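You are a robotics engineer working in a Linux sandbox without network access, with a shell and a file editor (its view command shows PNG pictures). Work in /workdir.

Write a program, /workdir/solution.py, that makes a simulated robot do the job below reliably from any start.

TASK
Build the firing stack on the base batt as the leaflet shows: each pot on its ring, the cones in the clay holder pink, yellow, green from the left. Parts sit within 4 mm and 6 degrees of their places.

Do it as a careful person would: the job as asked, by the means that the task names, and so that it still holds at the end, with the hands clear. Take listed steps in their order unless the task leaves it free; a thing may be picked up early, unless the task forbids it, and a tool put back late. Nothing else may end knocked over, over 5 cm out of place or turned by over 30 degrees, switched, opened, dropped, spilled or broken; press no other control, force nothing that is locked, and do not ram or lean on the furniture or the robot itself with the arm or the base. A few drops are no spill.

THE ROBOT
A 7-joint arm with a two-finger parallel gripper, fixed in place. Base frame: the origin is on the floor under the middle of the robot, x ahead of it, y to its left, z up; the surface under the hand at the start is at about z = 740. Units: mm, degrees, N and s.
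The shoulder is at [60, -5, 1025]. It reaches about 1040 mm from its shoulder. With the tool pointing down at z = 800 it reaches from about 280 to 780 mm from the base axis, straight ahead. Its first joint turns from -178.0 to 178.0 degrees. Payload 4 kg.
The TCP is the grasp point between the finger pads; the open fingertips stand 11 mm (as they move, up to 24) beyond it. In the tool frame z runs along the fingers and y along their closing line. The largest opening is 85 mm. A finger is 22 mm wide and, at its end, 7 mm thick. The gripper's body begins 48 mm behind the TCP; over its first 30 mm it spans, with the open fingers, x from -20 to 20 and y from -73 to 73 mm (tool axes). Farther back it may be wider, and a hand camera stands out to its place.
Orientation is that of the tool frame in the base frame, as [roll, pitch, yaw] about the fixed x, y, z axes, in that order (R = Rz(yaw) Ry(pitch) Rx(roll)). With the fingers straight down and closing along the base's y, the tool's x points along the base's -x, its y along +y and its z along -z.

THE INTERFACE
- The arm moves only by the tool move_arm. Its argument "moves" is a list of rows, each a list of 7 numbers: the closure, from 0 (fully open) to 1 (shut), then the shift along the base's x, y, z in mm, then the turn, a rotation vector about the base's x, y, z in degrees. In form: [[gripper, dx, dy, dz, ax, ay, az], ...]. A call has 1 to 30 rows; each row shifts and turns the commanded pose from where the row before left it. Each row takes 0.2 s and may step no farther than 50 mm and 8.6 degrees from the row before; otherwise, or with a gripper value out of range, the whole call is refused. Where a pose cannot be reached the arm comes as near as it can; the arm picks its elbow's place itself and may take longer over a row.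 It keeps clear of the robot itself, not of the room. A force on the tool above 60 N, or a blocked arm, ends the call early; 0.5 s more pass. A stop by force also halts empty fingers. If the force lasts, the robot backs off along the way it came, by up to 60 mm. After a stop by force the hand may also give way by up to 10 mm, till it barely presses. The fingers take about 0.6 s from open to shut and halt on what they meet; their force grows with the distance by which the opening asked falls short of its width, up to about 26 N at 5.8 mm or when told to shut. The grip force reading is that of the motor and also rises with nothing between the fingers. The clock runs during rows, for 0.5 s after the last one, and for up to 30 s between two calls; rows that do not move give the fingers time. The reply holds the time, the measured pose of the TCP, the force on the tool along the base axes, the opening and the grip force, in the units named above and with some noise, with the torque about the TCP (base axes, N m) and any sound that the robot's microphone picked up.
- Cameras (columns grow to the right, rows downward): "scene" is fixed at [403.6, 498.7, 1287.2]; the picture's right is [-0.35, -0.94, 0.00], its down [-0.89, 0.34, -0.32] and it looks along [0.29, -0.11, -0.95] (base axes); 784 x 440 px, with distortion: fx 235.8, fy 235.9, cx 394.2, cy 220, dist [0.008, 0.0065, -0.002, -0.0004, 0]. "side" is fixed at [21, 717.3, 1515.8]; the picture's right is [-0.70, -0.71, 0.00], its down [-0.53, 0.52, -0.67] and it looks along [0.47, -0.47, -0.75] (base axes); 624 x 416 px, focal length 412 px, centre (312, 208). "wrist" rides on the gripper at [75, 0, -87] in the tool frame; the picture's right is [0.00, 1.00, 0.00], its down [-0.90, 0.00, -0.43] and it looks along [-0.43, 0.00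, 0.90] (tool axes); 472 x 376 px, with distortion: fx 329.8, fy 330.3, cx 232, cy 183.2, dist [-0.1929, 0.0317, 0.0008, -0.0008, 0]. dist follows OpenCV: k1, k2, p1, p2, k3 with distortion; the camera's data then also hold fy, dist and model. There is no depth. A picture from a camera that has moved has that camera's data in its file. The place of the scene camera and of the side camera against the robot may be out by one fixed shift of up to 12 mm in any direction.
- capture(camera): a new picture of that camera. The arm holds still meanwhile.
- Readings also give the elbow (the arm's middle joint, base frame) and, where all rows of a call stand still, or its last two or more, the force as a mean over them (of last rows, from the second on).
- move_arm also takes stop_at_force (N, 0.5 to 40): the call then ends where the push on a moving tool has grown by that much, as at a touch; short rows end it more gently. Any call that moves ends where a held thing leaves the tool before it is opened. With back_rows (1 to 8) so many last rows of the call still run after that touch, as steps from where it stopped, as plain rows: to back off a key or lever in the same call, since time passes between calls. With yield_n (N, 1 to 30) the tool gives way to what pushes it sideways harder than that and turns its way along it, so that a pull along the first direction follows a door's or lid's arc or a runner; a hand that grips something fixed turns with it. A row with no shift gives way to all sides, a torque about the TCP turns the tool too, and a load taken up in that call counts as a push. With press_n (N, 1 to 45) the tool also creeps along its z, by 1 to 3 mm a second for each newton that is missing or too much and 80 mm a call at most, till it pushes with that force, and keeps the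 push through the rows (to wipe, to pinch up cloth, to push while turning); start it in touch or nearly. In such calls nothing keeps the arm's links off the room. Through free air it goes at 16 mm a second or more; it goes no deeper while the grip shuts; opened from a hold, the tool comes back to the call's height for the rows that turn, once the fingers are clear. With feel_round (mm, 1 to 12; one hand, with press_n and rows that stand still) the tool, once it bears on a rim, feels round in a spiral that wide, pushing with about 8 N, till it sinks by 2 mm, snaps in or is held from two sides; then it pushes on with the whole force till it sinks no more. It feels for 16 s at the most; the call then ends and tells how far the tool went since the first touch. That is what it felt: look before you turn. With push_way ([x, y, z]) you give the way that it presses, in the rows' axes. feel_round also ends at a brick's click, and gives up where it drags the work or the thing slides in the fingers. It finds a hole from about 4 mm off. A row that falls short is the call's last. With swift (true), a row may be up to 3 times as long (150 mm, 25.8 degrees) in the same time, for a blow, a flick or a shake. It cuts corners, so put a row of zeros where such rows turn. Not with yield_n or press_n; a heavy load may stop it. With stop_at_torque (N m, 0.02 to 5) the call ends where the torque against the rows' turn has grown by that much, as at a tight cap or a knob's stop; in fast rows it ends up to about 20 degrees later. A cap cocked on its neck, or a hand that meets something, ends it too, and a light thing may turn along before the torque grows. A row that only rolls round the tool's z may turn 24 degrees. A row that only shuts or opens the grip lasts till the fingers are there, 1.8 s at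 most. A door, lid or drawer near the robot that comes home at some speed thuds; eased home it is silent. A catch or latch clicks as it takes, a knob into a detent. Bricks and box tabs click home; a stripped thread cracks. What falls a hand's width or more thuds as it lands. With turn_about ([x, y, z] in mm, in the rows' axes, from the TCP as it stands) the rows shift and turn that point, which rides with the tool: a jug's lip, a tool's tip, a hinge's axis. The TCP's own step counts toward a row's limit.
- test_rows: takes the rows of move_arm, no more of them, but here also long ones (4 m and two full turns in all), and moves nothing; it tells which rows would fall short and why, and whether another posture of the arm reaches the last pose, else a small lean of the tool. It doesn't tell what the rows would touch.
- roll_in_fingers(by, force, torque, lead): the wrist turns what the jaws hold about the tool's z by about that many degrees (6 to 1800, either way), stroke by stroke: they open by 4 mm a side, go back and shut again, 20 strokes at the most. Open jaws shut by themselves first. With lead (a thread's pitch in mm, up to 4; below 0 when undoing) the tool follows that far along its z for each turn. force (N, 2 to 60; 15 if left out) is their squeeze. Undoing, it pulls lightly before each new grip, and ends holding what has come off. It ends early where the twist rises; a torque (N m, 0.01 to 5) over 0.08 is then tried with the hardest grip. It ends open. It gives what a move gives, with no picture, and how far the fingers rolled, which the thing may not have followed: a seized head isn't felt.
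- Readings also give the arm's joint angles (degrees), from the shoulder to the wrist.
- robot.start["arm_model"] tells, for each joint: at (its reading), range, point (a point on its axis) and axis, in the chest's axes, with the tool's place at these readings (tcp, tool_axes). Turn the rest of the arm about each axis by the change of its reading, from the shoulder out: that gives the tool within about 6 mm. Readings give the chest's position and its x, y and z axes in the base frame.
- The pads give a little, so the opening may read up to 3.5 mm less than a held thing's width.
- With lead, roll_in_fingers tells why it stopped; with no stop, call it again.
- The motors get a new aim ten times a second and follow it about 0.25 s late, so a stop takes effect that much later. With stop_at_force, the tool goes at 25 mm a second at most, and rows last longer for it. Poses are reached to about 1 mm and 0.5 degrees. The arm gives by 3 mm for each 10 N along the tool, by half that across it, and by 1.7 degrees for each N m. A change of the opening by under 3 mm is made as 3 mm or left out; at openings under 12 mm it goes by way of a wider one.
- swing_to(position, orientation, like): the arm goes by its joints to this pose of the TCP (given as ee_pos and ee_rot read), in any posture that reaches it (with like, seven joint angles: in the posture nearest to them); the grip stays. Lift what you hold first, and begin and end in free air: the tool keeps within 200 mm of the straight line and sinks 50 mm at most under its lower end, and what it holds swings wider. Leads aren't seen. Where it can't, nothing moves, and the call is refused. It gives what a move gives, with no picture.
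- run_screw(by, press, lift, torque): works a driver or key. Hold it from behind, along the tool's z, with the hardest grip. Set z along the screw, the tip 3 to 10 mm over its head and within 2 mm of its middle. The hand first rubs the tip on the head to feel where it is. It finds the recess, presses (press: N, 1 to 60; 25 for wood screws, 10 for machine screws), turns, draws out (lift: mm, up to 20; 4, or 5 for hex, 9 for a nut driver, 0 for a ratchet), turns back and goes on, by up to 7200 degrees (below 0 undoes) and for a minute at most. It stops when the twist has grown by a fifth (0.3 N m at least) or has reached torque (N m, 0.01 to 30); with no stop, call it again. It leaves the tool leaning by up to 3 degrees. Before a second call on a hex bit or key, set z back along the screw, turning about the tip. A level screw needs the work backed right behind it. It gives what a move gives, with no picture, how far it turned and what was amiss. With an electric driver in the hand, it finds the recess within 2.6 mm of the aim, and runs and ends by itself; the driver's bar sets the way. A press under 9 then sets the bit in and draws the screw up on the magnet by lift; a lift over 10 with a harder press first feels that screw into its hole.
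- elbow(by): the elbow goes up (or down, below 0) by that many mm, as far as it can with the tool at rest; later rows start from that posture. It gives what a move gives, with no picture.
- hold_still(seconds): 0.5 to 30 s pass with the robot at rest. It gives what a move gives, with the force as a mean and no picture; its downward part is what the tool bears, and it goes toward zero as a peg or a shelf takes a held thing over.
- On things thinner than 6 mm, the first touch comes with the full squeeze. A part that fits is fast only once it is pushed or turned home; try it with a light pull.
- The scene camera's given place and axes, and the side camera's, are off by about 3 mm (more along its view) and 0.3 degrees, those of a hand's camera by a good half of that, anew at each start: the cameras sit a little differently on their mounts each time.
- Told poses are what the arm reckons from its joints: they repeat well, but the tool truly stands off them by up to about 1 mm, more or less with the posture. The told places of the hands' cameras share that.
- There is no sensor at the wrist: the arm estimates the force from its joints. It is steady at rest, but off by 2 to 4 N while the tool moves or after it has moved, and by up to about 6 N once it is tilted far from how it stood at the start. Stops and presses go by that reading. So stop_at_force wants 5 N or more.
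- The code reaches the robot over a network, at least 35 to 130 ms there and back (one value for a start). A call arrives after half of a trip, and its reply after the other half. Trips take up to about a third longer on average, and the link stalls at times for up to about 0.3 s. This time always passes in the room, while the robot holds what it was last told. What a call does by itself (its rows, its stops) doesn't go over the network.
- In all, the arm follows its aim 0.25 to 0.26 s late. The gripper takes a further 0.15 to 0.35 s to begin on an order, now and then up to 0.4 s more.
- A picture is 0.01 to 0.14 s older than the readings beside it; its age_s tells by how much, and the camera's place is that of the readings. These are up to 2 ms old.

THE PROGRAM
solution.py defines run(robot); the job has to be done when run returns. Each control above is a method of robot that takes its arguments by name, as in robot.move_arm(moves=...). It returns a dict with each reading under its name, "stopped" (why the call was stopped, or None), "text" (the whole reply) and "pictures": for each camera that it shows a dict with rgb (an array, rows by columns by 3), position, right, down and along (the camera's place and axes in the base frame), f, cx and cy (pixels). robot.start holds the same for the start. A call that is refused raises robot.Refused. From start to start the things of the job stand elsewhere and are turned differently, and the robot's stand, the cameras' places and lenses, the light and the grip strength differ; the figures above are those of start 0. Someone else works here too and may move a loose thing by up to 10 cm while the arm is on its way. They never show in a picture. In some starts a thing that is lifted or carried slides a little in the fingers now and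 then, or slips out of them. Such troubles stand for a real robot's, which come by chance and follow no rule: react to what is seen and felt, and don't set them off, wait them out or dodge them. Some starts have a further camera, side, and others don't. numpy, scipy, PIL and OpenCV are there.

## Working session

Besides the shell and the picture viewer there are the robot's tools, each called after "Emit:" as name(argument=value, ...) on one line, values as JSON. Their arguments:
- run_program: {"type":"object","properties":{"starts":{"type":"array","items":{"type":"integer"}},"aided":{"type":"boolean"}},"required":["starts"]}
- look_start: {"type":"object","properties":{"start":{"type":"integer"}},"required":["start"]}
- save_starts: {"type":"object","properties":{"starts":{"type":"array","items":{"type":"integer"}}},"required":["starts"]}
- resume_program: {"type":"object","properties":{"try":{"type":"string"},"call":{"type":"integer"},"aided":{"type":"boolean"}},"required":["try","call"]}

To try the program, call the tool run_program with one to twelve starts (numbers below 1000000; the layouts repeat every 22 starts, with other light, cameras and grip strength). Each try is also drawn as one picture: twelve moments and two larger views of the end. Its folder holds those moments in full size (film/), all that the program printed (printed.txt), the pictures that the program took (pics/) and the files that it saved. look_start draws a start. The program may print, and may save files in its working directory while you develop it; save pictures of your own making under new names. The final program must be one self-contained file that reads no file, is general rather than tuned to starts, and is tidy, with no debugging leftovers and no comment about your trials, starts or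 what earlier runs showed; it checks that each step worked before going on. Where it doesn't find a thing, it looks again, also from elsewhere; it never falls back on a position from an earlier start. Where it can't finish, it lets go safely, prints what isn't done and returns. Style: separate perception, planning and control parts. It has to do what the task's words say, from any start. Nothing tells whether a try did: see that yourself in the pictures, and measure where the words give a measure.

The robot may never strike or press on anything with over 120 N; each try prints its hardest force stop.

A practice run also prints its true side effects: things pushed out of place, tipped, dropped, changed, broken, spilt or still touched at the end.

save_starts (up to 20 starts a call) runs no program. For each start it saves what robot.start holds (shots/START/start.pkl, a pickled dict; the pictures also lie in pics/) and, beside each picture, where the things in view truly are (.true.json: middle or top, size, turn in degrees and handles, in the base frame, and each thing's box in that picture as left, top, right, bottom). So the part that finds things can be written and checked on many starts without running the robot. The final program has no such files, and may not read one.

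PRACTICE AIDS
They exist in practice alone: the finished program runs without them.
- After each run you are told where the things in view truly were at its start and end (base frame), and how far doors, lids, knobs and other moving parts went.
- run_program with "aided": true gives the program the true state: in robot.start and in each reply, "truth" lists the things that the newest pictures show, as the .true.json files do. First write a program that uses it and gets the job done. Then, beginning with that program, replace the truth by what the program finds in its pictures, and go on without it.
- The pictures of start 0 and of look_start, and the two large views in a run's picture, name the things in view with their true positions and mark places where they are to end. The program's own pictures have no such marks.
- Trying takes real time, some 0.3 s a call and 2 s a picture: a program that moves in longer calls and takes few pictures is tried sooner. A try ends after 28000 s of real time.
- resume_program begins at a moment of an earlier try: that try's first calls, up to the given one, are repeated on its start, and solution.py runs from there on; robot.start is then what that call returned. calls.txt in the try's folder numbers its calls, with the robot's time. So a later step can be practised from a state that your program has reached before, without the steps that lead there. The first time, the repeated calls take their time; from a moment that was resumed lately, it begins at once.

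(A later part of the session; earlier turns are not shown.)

View /workdir/runs/010_start0/film.png

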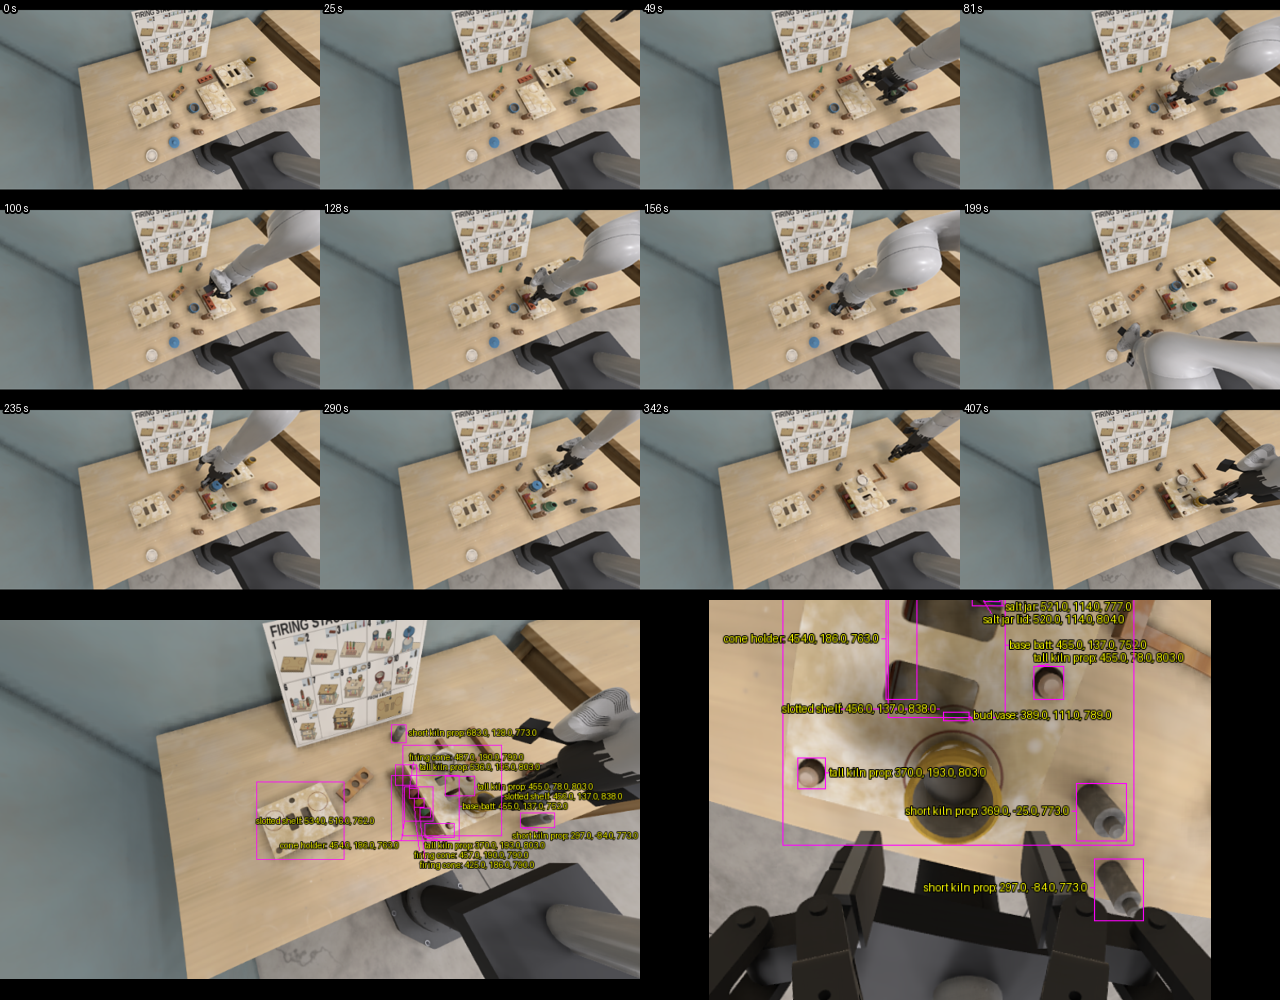

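```bash
cd /workdir && wc -l src/*.py devtail.py && cat src/a_geometry.py src/b_hand.py src/b_parts.py
```

```text
  235 src/a_geometry.py
   38 src/b_hand.py
  112 src/b_parts.py
   94 src/c_view.py
  142 src/c_xfit.py
  133 src/c_yfind.py
   70 src/d_kinematics.py
  144 src/e_planner.py
   70 src/f_arm.py
  218 src/g_builder.py
   59 devtail.py
 1315 total
"""Builds the firing stack on the base batt, part by part, as the leaflet shows.

Every part has a small solid model. Perception fits these models to the hand camera's pictures,
planning picks grasps and paths that the arm reaches without touching anything, and control
carries each part over, feels it home and looks whether it sits right. Units: mm, degrees, N.
"""
import functools
import itertools
from dataclasses import dataclass

import cv2
import numpy as np
from scipy.spatial.transform import Rotation

# ======================================================================================
# Geometry
# ======================================================================================

UP = np.array([0.0, 0.0, 1.0])


def pose(position=(0, 0, 0), turn=(0, 0, 0)):
    """A 4x4 transform from a position and a rotation vector."""
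    matrix = np.eye(4)
    matrix[:3, :3] = cv2.Rodrigues(np.radians(np.array(turn, float)))[0]
    matrix[:3, 3] = position
    return matrix


def upright(x, y, z, yaw=0.0):
    return pose((x, y, z), (0, 0, yaw))


def inverse(matrix):
    result = np.eye(4)
    result[:3, :3] = matrix[:3, :3].T
    result[:3, 3] = -matrix[:3, :3].T @ matrix[:3, 3]
    return result


def apply(matrix, points):
    return np.asarray(points, float) @ matrix[:3, :3].T + matrix[:3, 3]


def shifted(matrix, shift):
    result = matrix.copy()
    result[:3, 3] += shift
    return result


def turn_of(matrix):
    return Rotation.from_matrix(matrix[:3, :3]).as_rotvec(degrees=True)


def between(start, end, fraction):
    result = pose(turn=turn_of(end @ inverse(start)) * fraction) @ start
    result[:3, 3] = start[:3, 3] + (end[:3, 3] - start[:3, 3]) * fraction
    return result


def yaw_of(matrix):
    return np.degrees(np.arctan2(matrix[1, 0], matrix[0, 0]))


def angle_between(a, b):
    return np.degrees(np.arccos(np.clip(np.dot(a, b), -1, 1)))


def tilt_of(matrix):
    return angle_between(matrix[:3, 2], UP)


def wrap(angle, period=360.0):
    return (angle + period / 2) % period - period / 2


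def unit(vectors):
    return vectors / np.maximum(np.linalg.norm(vectors, axis=-1, keepdims=True), 1e-9)


def heading(yaw):
    return np.array([np.cos(np.radians(yaw)), np.sin(np.radians(yaw)), 0.0])


def rectangle(width, depth, chamfer=0.0):
    x, y, c = width / 2, depth / 2, chamfer
    if not c:
        return np.array([(x, -y), (x, y), (-x, y), (-x, -y)], float)
    return np.array([(x, c - y), (x, y - c), (x - c, y), (c - x, y),
                     (-x, y - c), (-x, c - y), (c - x, -y), (x - c, -y)], float)


TRIANGLE = np.array([heading(a)[:2] for a in (90, 210, 330)]) / np.sqrt(3)  # side 1, tip to +y


def edge_samples(points, tangents, first, second, painted=False):
    """Rows of: point, direction, the normals of the two faces that meet there, painted flag."""
    count = len(points)
    columns = [np.broadcast_to(c, (count, 3)) for c in (points, tangents, first, second)]
    return np.column_stack(columns + [np.full(count, float(painted))])


class Loft:
    """A convex outline (a unit circle if None) that is scaled along z by (z, scale) levels."""

    def __init__(self, levels, outline=None, at=(0, 0), spacing=2.5):
        self.z, self.scale = np.array(levels, float).T
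        self.outline, self.at, self.spacing = outline, np.array([*at, 0.0]), spacing
        self.slopes = np.diff(self.scale) / np.maximum(np.diff(self.z), 1e-6)
        if outline is not None:
            self.sides = np.roll(outline, -1, 0) - outline
            self.normals = unit(self.sides[:, ::-1] * (1, -1))
            self.offsets = (self.normals * outline).sum(1)

    def gap(self, points):
        """Roughly the distance of each point from the solid; below zero inside."""
        local = points - self.at
        z = local[..., 2]
        scale = np.interp(z, self.z, self.scale)
        if self.outline is None:
            side = np.hypot(local[..., 0], local[..., 1]) - scale
        else:
            side = (local[..., :2] @ self.normals.T - scale[..., None] * self.offsets).max(-1)
        end = np.maximum(self.z[0] - z, z - self.z[-1])
        return np.where((side > 0) & (end > 0), np.hypot(side, end), np.maximum(side, end))

    def ring(self, level):
        """Points round one level, their outward directions and their unscaled offsets."""
        scale = self.scale[level]
        if self.outline is None:
            count = max(16, int(2 * np.pi * scale / self.spacing))
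            outward = np.array([heading(a)[:2] for a in np.arange(count) * 360 / count])
            flat, offsets = outward * scale, np.ones(count)
        else:
            counts = np.round(np.linalg.norm(self.sides, axis=1) * scale / self.spacing).astype(int)
            side = np.repeat(np.arange(len(counts)), counts)
            along = np.concatenate([(np.arange(n) + 0.5) / max(n, 1) for n in counts])
            flat = (self.outline[side] + self.sides[side] * along[:, None]) * scale
            outward, offsets = self.normals[side], self.offsets[side]
        points = np.column_stack([flat, np.full(len(flat), self.z[level])]) + self.at
        return points, np.column_stack([outward, np.zeros(len(flat))]), offsets

    def wall(self, band, outward, offsets):
        """Normals of the wall between two levels, or of an end face."""
        if band < 0 or band >= len(self.slopes):
            return -UP if band < 0 else UP
        return unit(outward - np.multiply.outer(offsets, UP) * self.slopes[band])

    def heights(self, band):
        count = int(round((self.z[band + 1] - self.z[band]) / self.spacing))
        return self.z[band] + (np.arange(count) + 0.5) / max(count, 1) * np.diff(self.z)[band]

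    def edges(self):
        found = []
        for level in range(len(self.z)):
            points, outward, offsets = self.ring(level)
            found.append(edge_samples(points, np.cross(UP, outward), self.wall(level - 1, outward, offsets),
                                      self.wall(level, outward, offsets)))
        if self.outline is not None:
            normals = np.column_stack([self.normals, np.zeros(len(self.normals))])
            for band, corner in itertools.product(range(len(self.slopes)), range(len(normals))):
                walls = self.wall(band, normals, self.offsets)
                found.append(self.rib(band, self.outline[corner], walls[corner - 1], walls[corner]))
        return np.vstack(found)

    def rib(self, band, direction, first, second):
        z = self.heights(band)
        points = np.column_stack([np.outer(np.interp(z, self.z, self.scale), direction), z]) + self.at
        return edge_samples(points, unit(np.append(direction * self.slopes[band], 1.0)), first, second)

    def limbs(self, eye):
        """Where the line of sight grazes a round wall."""
        found = [np.zeros((0, 13))]
        if self.outline is not None:
            return found[0]
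        local = eye - self.at
        for band, slope in enumerate(self.slopes):
            cosine = (self.scale[band] + slope * (local[2] - self.z[band])) / (np.hypot(*local[:2]) + 1e-9)
            if abs(cosine) < 0.98:
                for sign in (1, -1):
                    outward = heading(np.degrees(np.arctan2(local[1], local[0]) + sign * np.arccos(cosine)))
                    normal, sight = self.wall(band, outward, 1.0), 0.2 * unit(local)
                    found.append(self.rib(band, outward[:2], normal + sight, normal - sight))
        return np.vstack(found)

    def mouth(self, painted=False):
        """The top rim, as the edge of a hollow or as a painted line."""
        points, outward, _ = self.ring(-1)
        return edge_samples(points, np.cross(UP, outward), UP, UP if painted else -outward, painted)


class Shape:
    """Solids less hollows, with painted lines; the origin is the middle of the underside."""

    def __init__(self, solids, hollows=(), lines=()):
        self.solids, self.hollows = solids, hollows
        self.fixed = np.vstack([s.edges() for s in solids] + [h.mouth() for h in hollows]
                               + [line.mouth(painted=True) for line in lines])
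        self.surface = np.vstack([s.edges()[:, :3] for s in solids])
        self.box = np.array([self.surface.min(0), self.surface.max(0)])
        self.height = self.box[1, 2]
        self.radius = np.linalg.norm(self.surface[:, :2], axis=1).max()
        self.middle = self.height / 2 * UP
        self.bound = np.hypot(self.radius, self.height / 2)

    def gap(self, points):
        gap = np.min([s.gap(points) for s in self.solids], axis=0)
        for hollow in self.hollows:
            depth = np.minimum(points[..., 2], (hollow.z[0] + hollow.z[-1]) / 2)
            gap = np.maximum(gap, -hollow.gap(np.concatenate([points[..., :2], depth[..., None]], -1)))
        return gap

    def hides(self, points, eye):
        """Which of the points (in the shape's frame) this shape hides from the eye."""
        sight = unit(eye - points)
        bounds = (self.box[:, None] - points) / np.where(np.abs(sight) < 1e-9, 1e-9, sight)
        enter, leave = np.maximum(bounds.min(0).max(1), 1.0), bounds.max(0).min(1)
        hidden = enter < leave
        if hidden.any():
            steps = np.linspace(enter[hidden], leave[hidden], int((leave - enter).max() / 2.5) + 3).T
            rays = points[hidden, None] + sight[hidden, None] * steps[..., None]
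            hidden[hidden] = (self.gap(rays) < -0.3).any(1)
        return hidden

    def outline(self, eye):
        """The edge samples that show from the eye."""
        samples = np.vstack([self.fixed] + [s.limbs(eye) for s in self.solids])
        sight = unit(eye - samples[:, :3])
        first, second = ((samples[:, i:i + 3] * sight).sum(1) > 0 for i in (6, 9))
        sharp = (samples[:, 6:9] * samples[:, 9:12]).sum(1) < 0.6
        shows = (first != second) | (first & (sharp | (samples[:, 12] > 0)))
        shows &= np.abs((samples[:, 3:6] * sight).sum(1)) < 0.97
        samples = samples[shows]
        return samples[~self.hides(samples[:, :3], eye)]

# ======================================================================================
# Models: the hand
# ======================================================================================

FULL_OPENING = 85.0
CAMERA_MOUNT = pose((75, 0, -87), (0, -25.5, 0)) @ pose(turn=(0, 0, 90))


def finger_reach(opening):
    """How far the fingertips stand beyond the TCP; they swing on 57 mm links."""
    return 24.5 - 57.15 + np.sqrt(57.15 ** 2 - ((opening - 12) / 2) ** 2)


def bar(start, end, half_thickness, half_width, spacing):
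    """Surface points of a box that runs between two (y, z) places of the tool frame."""
    start, end = np.array([0, *start], float), np.array([0, *end], float)
    half_axes = np.array([(half_width, 0, 0), np.cross((half_thickness, 0, 0), unit(end - start)), (end - start) / 2])
    ticks = [np.linspace(-1, 1, int(np.ceil(2 * np.linalg.norm(axis) / spacing)) + 1) for axis in half_axes]
    grid = np.stack(np.meshgrid(*ticks), -1).reshape(-1, 3)
    return (start + end) / 2 + grid[np.abs(grid).max(1) == 1] @ half_axes


@functools.lru_cache(maxsize=None)
def finger_links(opening):
    """The convex pieces of both fingers as point clouds; the two pads come first."""
    y, z = opening / 2, finger_reach(opening)
    pieces = [bar((y + 3.6, z), (y + 3.6, z - 38), 3.6, 11, 4),
              bar((y + 8, z - 8), (y + 15, z - 48), 6, 8, 5),
              bar((y + 9, z - 43), (11, -86), 7, 19.5, 8),
              bar((y + 2, z - 46), (y + 33, z - 51), 8, 13.5, 8),
              bar((y + 26, z - 48), (61, -96), 8, 13.5, 8)]
    return [piece * (1, side, 1) for piece in pieces for side in (1, -1)]


HAND_BODY = np.vstack([bar((0, -76), (0, -200), 42, 38, 14),
                       bar((0, -78), (0, -124), 17, 21, 10) + (80, 0, 0),
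                       bar((0, -78), (0, -126), 20, 11, 10) - (49, 0, 0),
                       bar((0, -165), (0, -205), 45, 25, 15) + (66, 0, 0)])
# ======================================================================================
# Models: the parts and the leaflet's steps
# ======================================================================================

TABLE_HEIGHT = 740.0
PEGS = [(-83, -57), (83, -57), (0, 58)]
RINGS = [(-66.2, 24.2), (66.2, 24.2)]
HOLDER_PLACE = (0, -49.2)
SOCKETS = [(-30, -3.1), (0, -3.1), (30, -3.1)]


@dataclass(eq=False)
class Kind:
    """What a sort of part looks like and where it is gripped."""
    name: str
    shape: Shape
    tint: tuple               # log red over green and green over blue, against the table
    brightness: tuple         # range of log brightness, against the table
    period: float = 0.0       # the turn after which it looks the same; 0 for round things
    raised: float = 0.0       # how high it lies over the table at the start
    grip_width: float = 0.0
    grip_heights: tuple = ()  # where the fingertips may be, best first
    grip_yaws: tuple = tuple(range(0, 360, 15))


@dataclass(eq=False)
class Part:
    kind: Kind
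    pose: np.ndarray
    support: float = 0.0      # the share of its edges that the pictures confirm

    @property
    def middle(self):
        return apply(self.pose, self.kind.shape.middle)

    def gap(self, points):
        return self.kind.shape.gap(apply(inverse(self.pose), points))


def pot(levels, bore, floor=5):
    return Shape([Loft(levels)], [Loft([(floor, bore), (levels[-1][0], bore)])])


def prop(length):
    peg = Loft([(length, 6.5), (length + 14, 6.5), (length + 16, 4.7)], spacing=1.5)
    return Shape([Loft([(0, 13.5), (length, 13.5)], spacing=2), peg])


def slab(width, depth, height, at=(0, 0), chamfer=0.0, floor=0.0):
    return Loft([(floor, 1), (height, 1)], rectangle(width, depth, chamfer), at, spacing=3)


def rings(height):
    return [Loft([(0, 28), (height, 28)], at=at) for at in RINGS]


BATT_SHAPE = Shape([slab(200, 150, 16)] + [Loft([(16, 6), (22.5, 6), (24, 4.5)], at=at) for at in PEGS],
                   lines=rings(17.2) + [slab(101, 37, 17.2, HOLDER_PLACE)])
SHELF_SHAPE = Shape([slab(200, 150, 8)], [Loft([(-1, 8.2), (8, 8.2)], at=at, spacing=1.5) for at in PEGS]
                    + [slab(24, 48, 8, (x, 0), chamfer=2, floor=-1) for x in (-22, 22)], rings(9.2))
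HOLDER_SHAPE = Shape([slab(96, 32, 14)], [Loft([(4, 22.1), (14, 22.1)], TRIANGLE, at, 1.5) for at in SOCKETS])
RACK_SHAPE = Shape([slab(124, 44, 12)], [Loft([(-1, 12), (12, 12)], at=(x, 0)) for x in (-40, 0, 40)])
CONE_SHAPE = Shape([Loft([(0, 18.6), (9.6, 19.5), (58, 7.85)], TRIANGLE, spacing=1.5)])
LID_SHAPE = Shape([Loft([(0, 18.5), (2, 20), (7, 20)]), Loft([(7, 27), (10, 27)]),
                   Loft([(10, 7), (24, 9), (27, 7)], spacing=1.5)])

DARK, MIDDLING, LIGHT = (-1.1, -0.2), (-1.0, 0.05), (-0.15, 0.6)
BATT = Kind("batt", BATT_SHAPE, (-0.05, -0.08), LIGHT, 360)
SHELF = Kind("shelf", SHELF_SHAPE, (-0.05, -0.08), LIGHT, 360, 18, 20, (-3,), (90, 270))
RACK = Kind("cone rack", RACK_SHAPE, (0.13, 0.15), MIDDLING, 180)
HOLDER = Kind("cone holder", HOLDER_SHAPE, (0.43, 0.1), MIDDLING, 360, 0, 32, (3,), (0, 180))
JAR = Kind("jar", pot([(0, 22), (4.5, 26), (42, 26)], 22), (-0.4, -0.4), MIDDLING, 0, 0, 52, (12, 22, 30))
LID = Kind("lid", LID_SHAPE, (-0.54, -0.48), MIDDLING, 0, 0, 18, (13,))
VASE = Kind("vase", pot([(0, 18), (12.3, 25), (42, 25), (54.5, 14), (66, 15)], 10.9), (-0.42, 0.02), MIDDLING,
            0, 0, 50, (22, 30))
BOWL = Kind("bowl", pot([(0, 16), (5, 17), (15, 26), (36, 28)], 24, 8), (0.4, -0.02), MIDDLING, 0, 0, 56, (15, 22))
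CUP = Kind("cup", pot([(0, 19), (4, 22), (41, 23)], 19.5), (0.06, 0.42), MIDDLING, 0, 0, 46, (12, 20, 28))
DISH = Kind("dish", pot([(0, 26), (2.5, 28), (11, 28)], 23, 3), (-0.08, -0.15), LIGHT, 0, 0, 56, (3,))
TALL_PROP = Kind("tall prop", prop(78), (0.13, 0.05), DARK, 0, 0, 27, (50, 60))
SHORT_PROP = Kind("short prop", prop(50), (-0.09, -0.17), DARK, 0, 0, 27, (24, 34))
CONES = [Kind(name + " cone", CONE_SHAPE, tint, MIDDLING, 120, 0, 17, (22, 30), tuple(range(30, 360, 60)))
         for name, tint in (("pink", (0.37, -0.25)), ("yellow", (0.06, 0.7)), ("green", (-0.53, 0.07)))]

INVENTORY = [SHELF, SHELF, BATT, HOLDER, RACK, LID, JAR, VASE, BOWL, CUP, DISH,
             *[TALL_PROP] * 3, *[SHORT_PROP] * 3, *CONES]


@dataclass(eq=False)
class Step:
    """One part of the leaflet: its place in the frame of an earlier part."""
    name: str
    kind: Kind
    base: str
    place: tuple
    entry: float = 0.0  # how far it sinks onto a peg or into a socket


CORNERS = ("left", "right", "back")
STEPS = [
    Step("holder", HOLDER, "batt", (*HOLDER_PLACE, 16)),
    *[Step(kind.name, kind, "holder", (*socket, 4), 10) for kind, socket in zip(CONES, SOCKETS)],
    Step("jar", JAR, "batt", (*RINGS[0], 16)),
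    Step("vase", VASE, "batt", (*RINGS[1], 16)),
    Step("lid", LID, "jar", (0, 0, 35), 7),
    *[Step(corner + " tall prop", TALL_PROP, "batt", (*peg, 16), 8) for corner, peg in zip(CORNERS, PEGS)],
    Step("lower shelf", SHELF, "batt", (0, 0, 94), 16),
    Step("dish", DISH, "lower shelf", (*RINGS[0], 8)),
    Step("cup", CUP, "lower shelf", (*RINGS[1], 8)),
    Step("bowl", BOWL, "dish", (0, 0, 3), 8),
    *[Step(corner + " short prop", SHORT_PROP, corner + " tall prop", (0, 0, 86), 8) for corner in CORNERS],
    Step("top shelf", SHELF, "lower shelf", (0, 0, 58), 16),
]
```

```bash
cd /workdir && cat src/c_view.py src/c_xfit.py src/c_yfind.py
```

```text
# ======================================================================================
# Perception: pictures
# ======================================================================================

PICTURE_SIZE = (560, 430)
PICTURE_MIDDLE = np.array(PICTURE_SIZE) / 2


def log_colours(rgb):
    """Brightness, red over green and green over blue, as logarithms."""
    mix = np.array([[1 / 3, 1 / 3, 1 / 3], [1, -1, 0], [0, 1, -1]], np.float32)
    return cv2.transform(np.log(np.maximum(rgb, 0) + 4), mix)


def sample(image, pixels, method=cv2.INTER_LINEAR):
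    return cv2.remap(image, pixels.astype(np.float32), None, method)


@dataclass
class Eye:
    """What is learnt about the hand camera: its place, focal length and colour cast."""
    mount: np.ndarray
    zoom: float = 1.0
    table_warmth: float = 0.3


class View:
    """One picture of the hand camera, freed of lens distortion, and where it was taken."""

    def __init__(self, picture, tool, opening, eye):
        self.tool, self.eye, self.focal = tool, eye, picture["f"]
        told = np.array([[self.focal, 0, picture["cx"] - 0.5], [0, picture.get("fy", self.focal), picture["cy"] - 0.5],
                         [0, 0, 1]])
        distortion = np.array(picture.get("dist", np.zeros(5)), float)
        ideal = np.array([[self.focal, 0, PICTURE_MIDDLE[0]], [0, self.focal, PICTURE_MIDDLE[1]], [0, 0, 1]])
        source = cv2.initUndistortRectifyMap(told, distortion, None, ideal, PICTURE_SIZE, cv2.CV_32FC2)[0]
        smooth = cv2.GaussianBlur(picture["rgb"].astype(np.float32), (0, 0), 0.7)
        self.rgb = cv2.remap(smooth, source, None, cv2.INTER_CUBIC, borderMode=cv2.BORDER_REPLICATE)
        self.free = ((source > 2) & (source < np.array(smooth.shape[1::-1]) - 3)).all(-1).astype(np.float32)
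        for link in finger_links(round(opening)):
            hull = cv2.convexHull(self.pixels(apply(inverse(eye.mount), link)).round().astype(np.int32))
            cv2.fillConvexPoly(self.free, hull, 0)
            cv2.polylines(self.free, [hull], True, 0, 5)

    @property
    def camera(self):
        return self.tool @ self.eye.mount

    @property
    def lens(self):
        focal = self.focal * self.eye.zoom
        return np.array([[focal, 0, PICTURE_MIDDLE[0]], [0, focal, PICTURE_MIDDLE[1]], [0, 0, 1]])

    def pixels(self, points):
        """Where points of the camera's frame show."""
        return points[..., :2] / np.maximum(points[..., 2:], 1) * (self.focal * self.eye.zoom) + PICTURE_MIDDLE

    def project(self, points):
        return self.pixels(apply(inverse(self.camera), points))

    def shows(self, pixels):
        return sample(self.free, pixels.reshape(1, -1, 2), cv2.INTER_NEAREST).reshape(pixels.shape[:-1]) > 0

    def warmth(self):
        return cv2.blur(log_colours(self.rgb)[..., 1:].sum(-1), (5, 5)) * self.free

    @property
    def wood(self):
        """Which pixels have the colour of the table."""
        return np.abs(self.warmth - self.eye.table_warmth) < 0.12

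    def tones(self):
        """Log colours against those of the table, which takes out exposure and colour cast."""
        colours = log_colours(self.rgb)
        return colours - np.median(colours[self.wood if self.wood.any() else self.free > 0], axis=0)

    def slopes(self):
        """Products of the colour gradients, from which the contrast across any line follows."""
        smooth = cv2.GaussianBlur(self.rgb, (0, 0), 1.0)
        across, down = (cv2.Sobel(smooth, -1, *order, scale=0.25) for order in ((1, 0), (0, 1)))
        return np.dstack([(a * b).sum(-1) for a, b in ((across, across), (across, 2 * down), (down, down))])

    def likeness(self, kind):
        """How much each pixel has the colour of this kind of part, from 0 to 1."""
        brightness, first, second = cv2.split(self.tones)
        strength = np.hypot(*kind.tint)
        along = (first * kind.tint[0] + second * kind.tint[1]) / strength ** 2
        across = (first * kind.tint[1] - second * kind.tint[0]) / strength / (0.045 + 0.15 * strength)
        low, high = kind.brightness
        return (np.interp(along, (0.25, 0.7, 1.6, 2.4), (0, 1, 1, 0)) * np.exp(-across ** 2 / 2)
                * np.interp(brightness, (low - 0.4, low, high, high + 0.15), (0, 1, 1, 0))).astype(np.float32)
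# ======================================================================================
# Perception: fitting a model's edges to pictures
# ======================================================================================

class Trace:
    """The edges of a part that one view shows, with their places and normals in the picture."""

    def __init__(self, view, part, others=()):
        self.view, self.part = view, part
        eye = view.camera[:3, 3]
        samples = part.kind.shape.outline(apply(inverse(part.pose), eye))
        points = apply(part.pose, samples[:, :3])
        self.in_sight = len(samples)
        visible = view.shows(view.project(points)) if len(points) else np.zeros(0, bool)
        for other in others:
            if other is not part and visible.any():
                frame = inverse(other.pose)
                visible[visible] = ~other.kind.shape.hides(apply(frame, points[visible]), apply(frame, eye))
        samples, points = samples[visible], points[visible]
        self.points, self.painted = samples[:, :3], samples[:, 12] > 0
        self.pixels = view.project(points)
        self.along = unit(view.project(points + 0.1 * samples[:, 3:6] @ part.pose[:3, :3].T) - self.pixels)
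        self.normals = self.along[:, ::-1] * (1, -1)

    def __len__(self):
        return len(self.points)

    def contrasts(self, poses):
        """For each pose of the part, how much contrast lies across its edges in all."""
        pick = slice(None, None, len(self) // 200 + 1)
        frames = inverse(self.view.camera) @ poses
        pixels = self.view.pixels(self.points[pick] @ frames[:, :3, :3].transpose(0, 2, 1) + frames[:, None, :3, 3])
        u, v = self.normals[pick].T
        contrast = np.sqrt(np.abs((sample(self.view.slopes, pixels) * np.column_stack([u * u, u * v, v * v])).sum(-1)))
        return (contrast / (contrast + 20)).mean(1) * len(self)

    def match(self, reach):
        """Pairs each sample with the best edge of the picture within `reach` pixels across it."""
        offsets = np.arange(-reach - 2, reach + 2.01, 0.5)
        lines = self.pixels[:, None] + self.normals[:, None] * offsets[:, None]
        profile = sum(sample(self.view.rgb, lines + self.along[:, None] * k, cv2.INTER_CUBIC) for k in (-1, 0, 1)) / 3
        grey = profile.mean(-1)
        step = np.linalg.norm(profile[:, 5:-3] - profile[:, 3:-5], axis=-1)
        line = np.maximum((grey[:, :-8] + grey[:, 8:]) / 2 - grey[:, 4:-4], 0)
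        response = np.where(self.painted[:, None], line, step)
        before, here, after = response[:, :-2], response[:, 1:-1], response[:, 2:]
        peaks = here * ((here >= before) & (here > after))
        best = np.arange(len(self)), np.argmax(peaks * np.exp(-0.5 * (offsets[5:-5] / reach) ** 2), axis=1)
        bend = np.minimum(before[best] - 2 * here[best] + after[best], -1e-6)
        self.weights = np.clip((peaks[best] - 3) / 12, 0, 1)
        offset = offsets[5:-5][best[1]] + np.clip(0.25 * (before[best] - after[best]) / bend, -0.25, 0.25)
        self.targets = self.pixels + self.normals * offset[:, None]
        return self

    def tinted(self):
        """The share of the edges that have the part's colour on one side."""
        sides = self.pixels + self.normals * np.array([-3, -1.5, 1.5, 3])[:, None, None]
        return float(sample(self.view.likeness(self.part.kind), sides).max(0).mean())

    def misfit(self, in_camera):
        return ((self.view.pixels(apply(in_camera, self.points)) - self.targets) * self.normals).sum(1)


def solve(misfit, weights, guess, spreads, reach):
    """One robust Gauss-Newton step for unknowns that are expected near zero, within their spreads."""
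    errors = misfit(guess)
    slopes = np.column_stack([(misfit(guess + nudge) - errors) / 0.01 for nudge in np.eye(len(guess)) * 0.01])
    step, stiffness = np.zeros(len(guess)), 1 / spreads ** 2
    for tolerance in reach * np.array([1.0, 0.6, 0.4, 0.3, 0.3]):
        trust = weights / (1 + ((errors + slopes @ step) / tolerance) ** 2) ** 2
        normal = slopes.T @ (slopes * trust[:, None]) + np.diag(stiffness)
        step = -np.linalg.solve(normal, slopes.T @ (trust * errors) + stiffness * guess)
    return guess + step, errors + slopes @ step


def moved(part_pose, middle, change):
    """The pose after a shift and a turn about the part's middle, both along the base's axes."""
    return pose(middle + change[:3], change[3:]) @ pose(-middle) @ part_pose


def traces_of(part, views, others):
    return [trace for trace in (Trace(view, part, others) for view in views) if len(trace) > 10]


def refine(part, views, others, spreads, reaches=(3, 2, 1.5)):
    """Fits the pose to the views, and notes how well they support it."""
    origin, middle, change = part.pose, part.middle, np.zeros(6)
    for reach in reaches:
        traces = [trace.match(reach) for trace in traces_of(part, views, others)]
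        if not traces:
            part.support = 0.0
            return part
        frames = [inverse(trace.view.camera) for trace in traces]
        weights = np.concatenate([trace.weights for trace in traces])

        def misfit(x):
            placed = moved(origin, middle, x)
            return np.concatenate([trace.misfit(frame @ placed) for trace, frame in zip(traces, frames)])

        change, errors = solve(misfit, weights, change, np.array(spreads, float), reach)
        part.pose = moved(origin, middle, change)
        part.support = float(np.mean(weights * np.exp(-(errors / 1.0) ** 2)))
    return part


def slide_search(part, views, others, reach, turns=(0,), axes=np.eye(3)[:2]):
    """Moves the part to the shift (along two axes) and turn at which its edges meet most contrast."""
    distance = min(np.linalg.norm(view.camera[:3, 3] - part.middle) for view in views)
    ticks = np.linspace(-reach, reach, 2 * int(np.ceil(reach / (distance / 250))) + 1)
    shifts = np.stack(np.meshgrid(ticks, ticks), -1).reshape(-1, 2) @ axes
    best = (0.0, part.pose)
    for turn in turns:
        trial = Part(part.kind, moved(part.pose, part.middle, np.array([0, 0, 0, *np.cross(*axes) * turn])))
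        traces = traces_of(trial, views, [other for other in others if other is not part])
        if traces:
            poses = np.repeat(trial.pose[None], len(shifts), 0)
            poses[:, :3, 3] += shifts
            scores = sum(trace.contrasts(poses) for trace in traces) / (sum(map(len, traces)) + 10)
            best = max(best, (scores.max(), poses[scores.argmax()]), key=lambda entry: entry[0])
    part.pose = best[1]
    return part


def calibrate(batt, views, eye):
    """Fits the batt and the camera's true place and focal length to views from several sides."""
    origin, middle, mount = shifted(batt.pose, (TABLE_HEIGHT - batt.pose[2, 3]) * UP), batt.middle, eye.mount
    spreads = np.array([10, 10, 0.8, 0.1, 0.1, 10, 2, 2, 2, 0.3, 0.3, 0.3, 0.6] + [0.35, 0.35, 0.2] * len(views))
    change = np.zeros(len(spreads))

    def adopt(x):
        batt.pose, eye.mount, eye.zoom = moved(origin, middle, x[:6]), mount @ pose(x[6:9], x[9:12]), 1 + x[12] / 100

    def misfit(x):
        adopt(x)
        sway = dict(zip(views, x[13:].reshape(-1, 3)))
        return np.concatenate([trace.misfit(inverse(trace.view.camera) @ shifted(batt.pose, sway[trace.view]))
                               for trace in traces])

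    for reach in (6, 4, 3, 2):
        traces = [trace.match(reach) for trace in traces_of(batt, views, ())]
        change, _ = solve(misfit, np.concatenate([trace.weights for trace in traces]), change, spreads, reach)
        adopt(change)
# ======================================================================================
# Perception: finding parts
# ======================================================================================

STANDING = (10, 10, 0.3, 0.1, 0.1, 10)  # spreads of shift and turn for a part on a level top


def section(shape, attitude, height, ticks):
    """Which cells of a level grid lie inside the shape at this height."""
    cells = np.stack(np.meshgrid(ticks, ticks, [height]), -1)[:, :, 0]
    return shape.gap(apply(inverse(attitude), cells)) < 0


class ColourMap:
    """Pictures laid over a level grid, to find where a colour fills a part's volume."""

    def __init__(self, views, middle, reach, cell):
        self.views, self.cell = views, cell
        self.corner, self.size = np.array(middle[:2]) - reach, int(2 * reach / cell)

    def layer(self, images, height):
        """The mean of the images at this height over each cell, and where any view sees it."""
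        total, count = np.zeros((2, self.size, self.size), np.float32)
        grid = np.array([[self.cell, 0, self.corner[0]], [0, self.cell, self.corner[1]], [0, 0, height], [0, 0, 1]])
        for view, image in zip(self.views, images):
            mapping = view.lens @ inverse(view.camera)[:3] @ grid
            for source, target in ((image * view.free, total), (view.free, count)):
                target += cv2.warpPerspective(source, mapping, target.shape, flags=cv2.INTER_LINEAR | cv2.WARP_INVERSE_MAP)
        return total / (count + 0.01)

    def candidates(self, kind, attitude, floor, period, count):
        """The likeliest places for a part that rests in this attitude on a top at this height."""
        shape = kind.shape
        surface = apply(attitude, shape.surface)
        half = int((np.linalg.norm(surface[:, :2], axis=1).max() + 12) / self.cell)
        ticks = np.arange(-half, half + 1) * self.cell
        heights = np.arange(surface[:, 2].max() - 0.5, surface[:, 2].min(), -2.0)
        areas = np.array([section(shape, attitude, height, ticks).sum() for height in heights])
        heights = heights[np.argmax(areas > 0.3 * areas.max())::9][:3]
        images = [view.likeness(kind) for view in self.views]
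        layers = [self.layer(images, floor + height) for height in heights]
        yaws = np.arange(0, period, np.clip(500 / half / self.cell, 4, 30)) if period else np.zeros(1)
        best, best_yaw = np.zeros((2, self.size, self.size), np.float32)
        for yaw in yaws:
            sections = [section(shape, upright(0, 0, 0, yaw) @ attitude, height, ticks) for height in heights]
            distance = cv2.distanceTransform((~sections[0]).astype(np.uint8), cv2.DIST_L2, 3) * self.cell
            surround = (distance > 4) & (distance < 12)
            score = np.mean([cv2.filter2D(layer, -1, inside / np.float32(max(inside.sum(), 1)))
                             for layer, inside in zip(layers, sections)], axis=0)
            score -= cv2.filter2D(layers[0], -1, surround / np.float32(surround.sum()))
            best_yaw[score > best] = yaw
            best = np.maximum(best, score)
        for _ in range(count):
            row, column = np.unravel_index(best.argmax(), best.shape)
            if best[row, column] > 0.08:
                x, y = self.corner + np.array([column, row]) * self.cell
                yield float(best[row, column]), upright(x, y, floor, best_yaw[row, column]) @ attitude
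            cv2.circle(best, (int(column), int(row)), int(max(0.7 * shape.radius, 16) / self.cell), 0, -1)


def best_views(views, part, count=4):
    """The views that show most of a part from nearest by."""
    points = apply(part.pose, part.kind.shape.surface[::7])
    worth = [view.shows(view.project(points)).mean() ** 2 / np.linalg.norm(view.camera[:3, 3] - part.middle)
             for view in views]
    return [views[i] for i in np.argsort(worth)[::-1][:count] if worth[i] > 0.25 * max(worth)]


def overlap(part, other):
    """Whether a part would lie in, or under, another."""
    points = apply(part.pose, part.kind.shape.surface[::3])
    points = np.vstack([points, points + other.kind.raised * UP])
    return np.mean(other.gap(points) < -3) > 0.03


class Scene:
    """The parts that have been found, and where they stand."""

    def __init__(self):
        self.eye = Eye(CAMERA_MOUNT)
        self.table = TABLE_HEIGHT
        self.parts = []

    def learn_table(self, views):
        """Takes the table's colour from views that show much of it."""
        warmth = max(np.percentile(view.warmth[view.free > 0], 80) for view in views)
        self.eye.table_warmth = float(np.clip(warmth, 0.28, 0.55))

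    def table_share(self, view, points):
        """How many of these points of the table's plane lie on the table."""
        return float(sample(view.wood.astype(np.float32), view.project(points)[None]).mean())

    def discover(self, kinds, colours):
        """Adds one part for each of these kinds that the pictures show. Returns the new parts."""
        found = []
        for kind in dict.fromkeys(kinds):
            wanted = kinds.count(kind)
            for worth, part in sorted(self.guesses(kind, colours, wanted + 4), key=lambda entry: -entry[0]):
                if wanted and worth > 0.12 and not any(overlap(part, other) for other in self.parts):
                    part.worth = worth
                    self.parts.append(part)
                    found.append(part)
                    wanted -= 1
        return found

    def guesses(self, kind, colours, count):
        period = {120: 0, 360: 180}.get(kind.period, kind.period)
        turns = {0: [0], 120: range(0, 120, 15), 180: [-3, 0, 3], 360: [-3, 0, 3, 177, 180, 183]}[kind.period]
        for colour, guess in colours.candidates(kind, np.eye(4), self.table + kind.raised, period, count):
            part = Part(kind, guess)
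            views = best_views(colours.views, part)
            if views and not any(overlap(part, other) for other in self.parts):
                slide_search(part, views, self.parts, 4 + kind.shape.radius / 15, turns)
                yield colour * refine(part, views, self.parts, STANDING).support, part

    def track(self, part, views, spreads, reach=0.0, turns=(0,), axes=np.eye(3)[:2]):
        """Follows a part from where it was last known. Returns whether the views confirm it."""
        others = [other for other in self.parts if other is not part]
        trials = [refine(Part(part.kind, part.pose), views, others, spreads)]
        if reach:
            searched = slide_search(Part(part.kind, part.pose), views, others, reach, turns, axes)
            trials.append(refine(searched, views, others, spreads))
        best = max(trials, key=lambda trial: trial.support - 0.02 * trials.index(trial))
        tint = max((trace.tinted() for trace in traces_of(best, views, others)), default=0)
        part.support, part.tint = best.support, tint
        if best.support < 0.35 or tint < 0.25:
            return False
        part.pose = best.pose
        return True

    def in_plain_sight(self, part, view):
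        trace = Trace(view, part, self.parts)
        return len(trace) > max(30, 0.7 * trace.in_sight)
```

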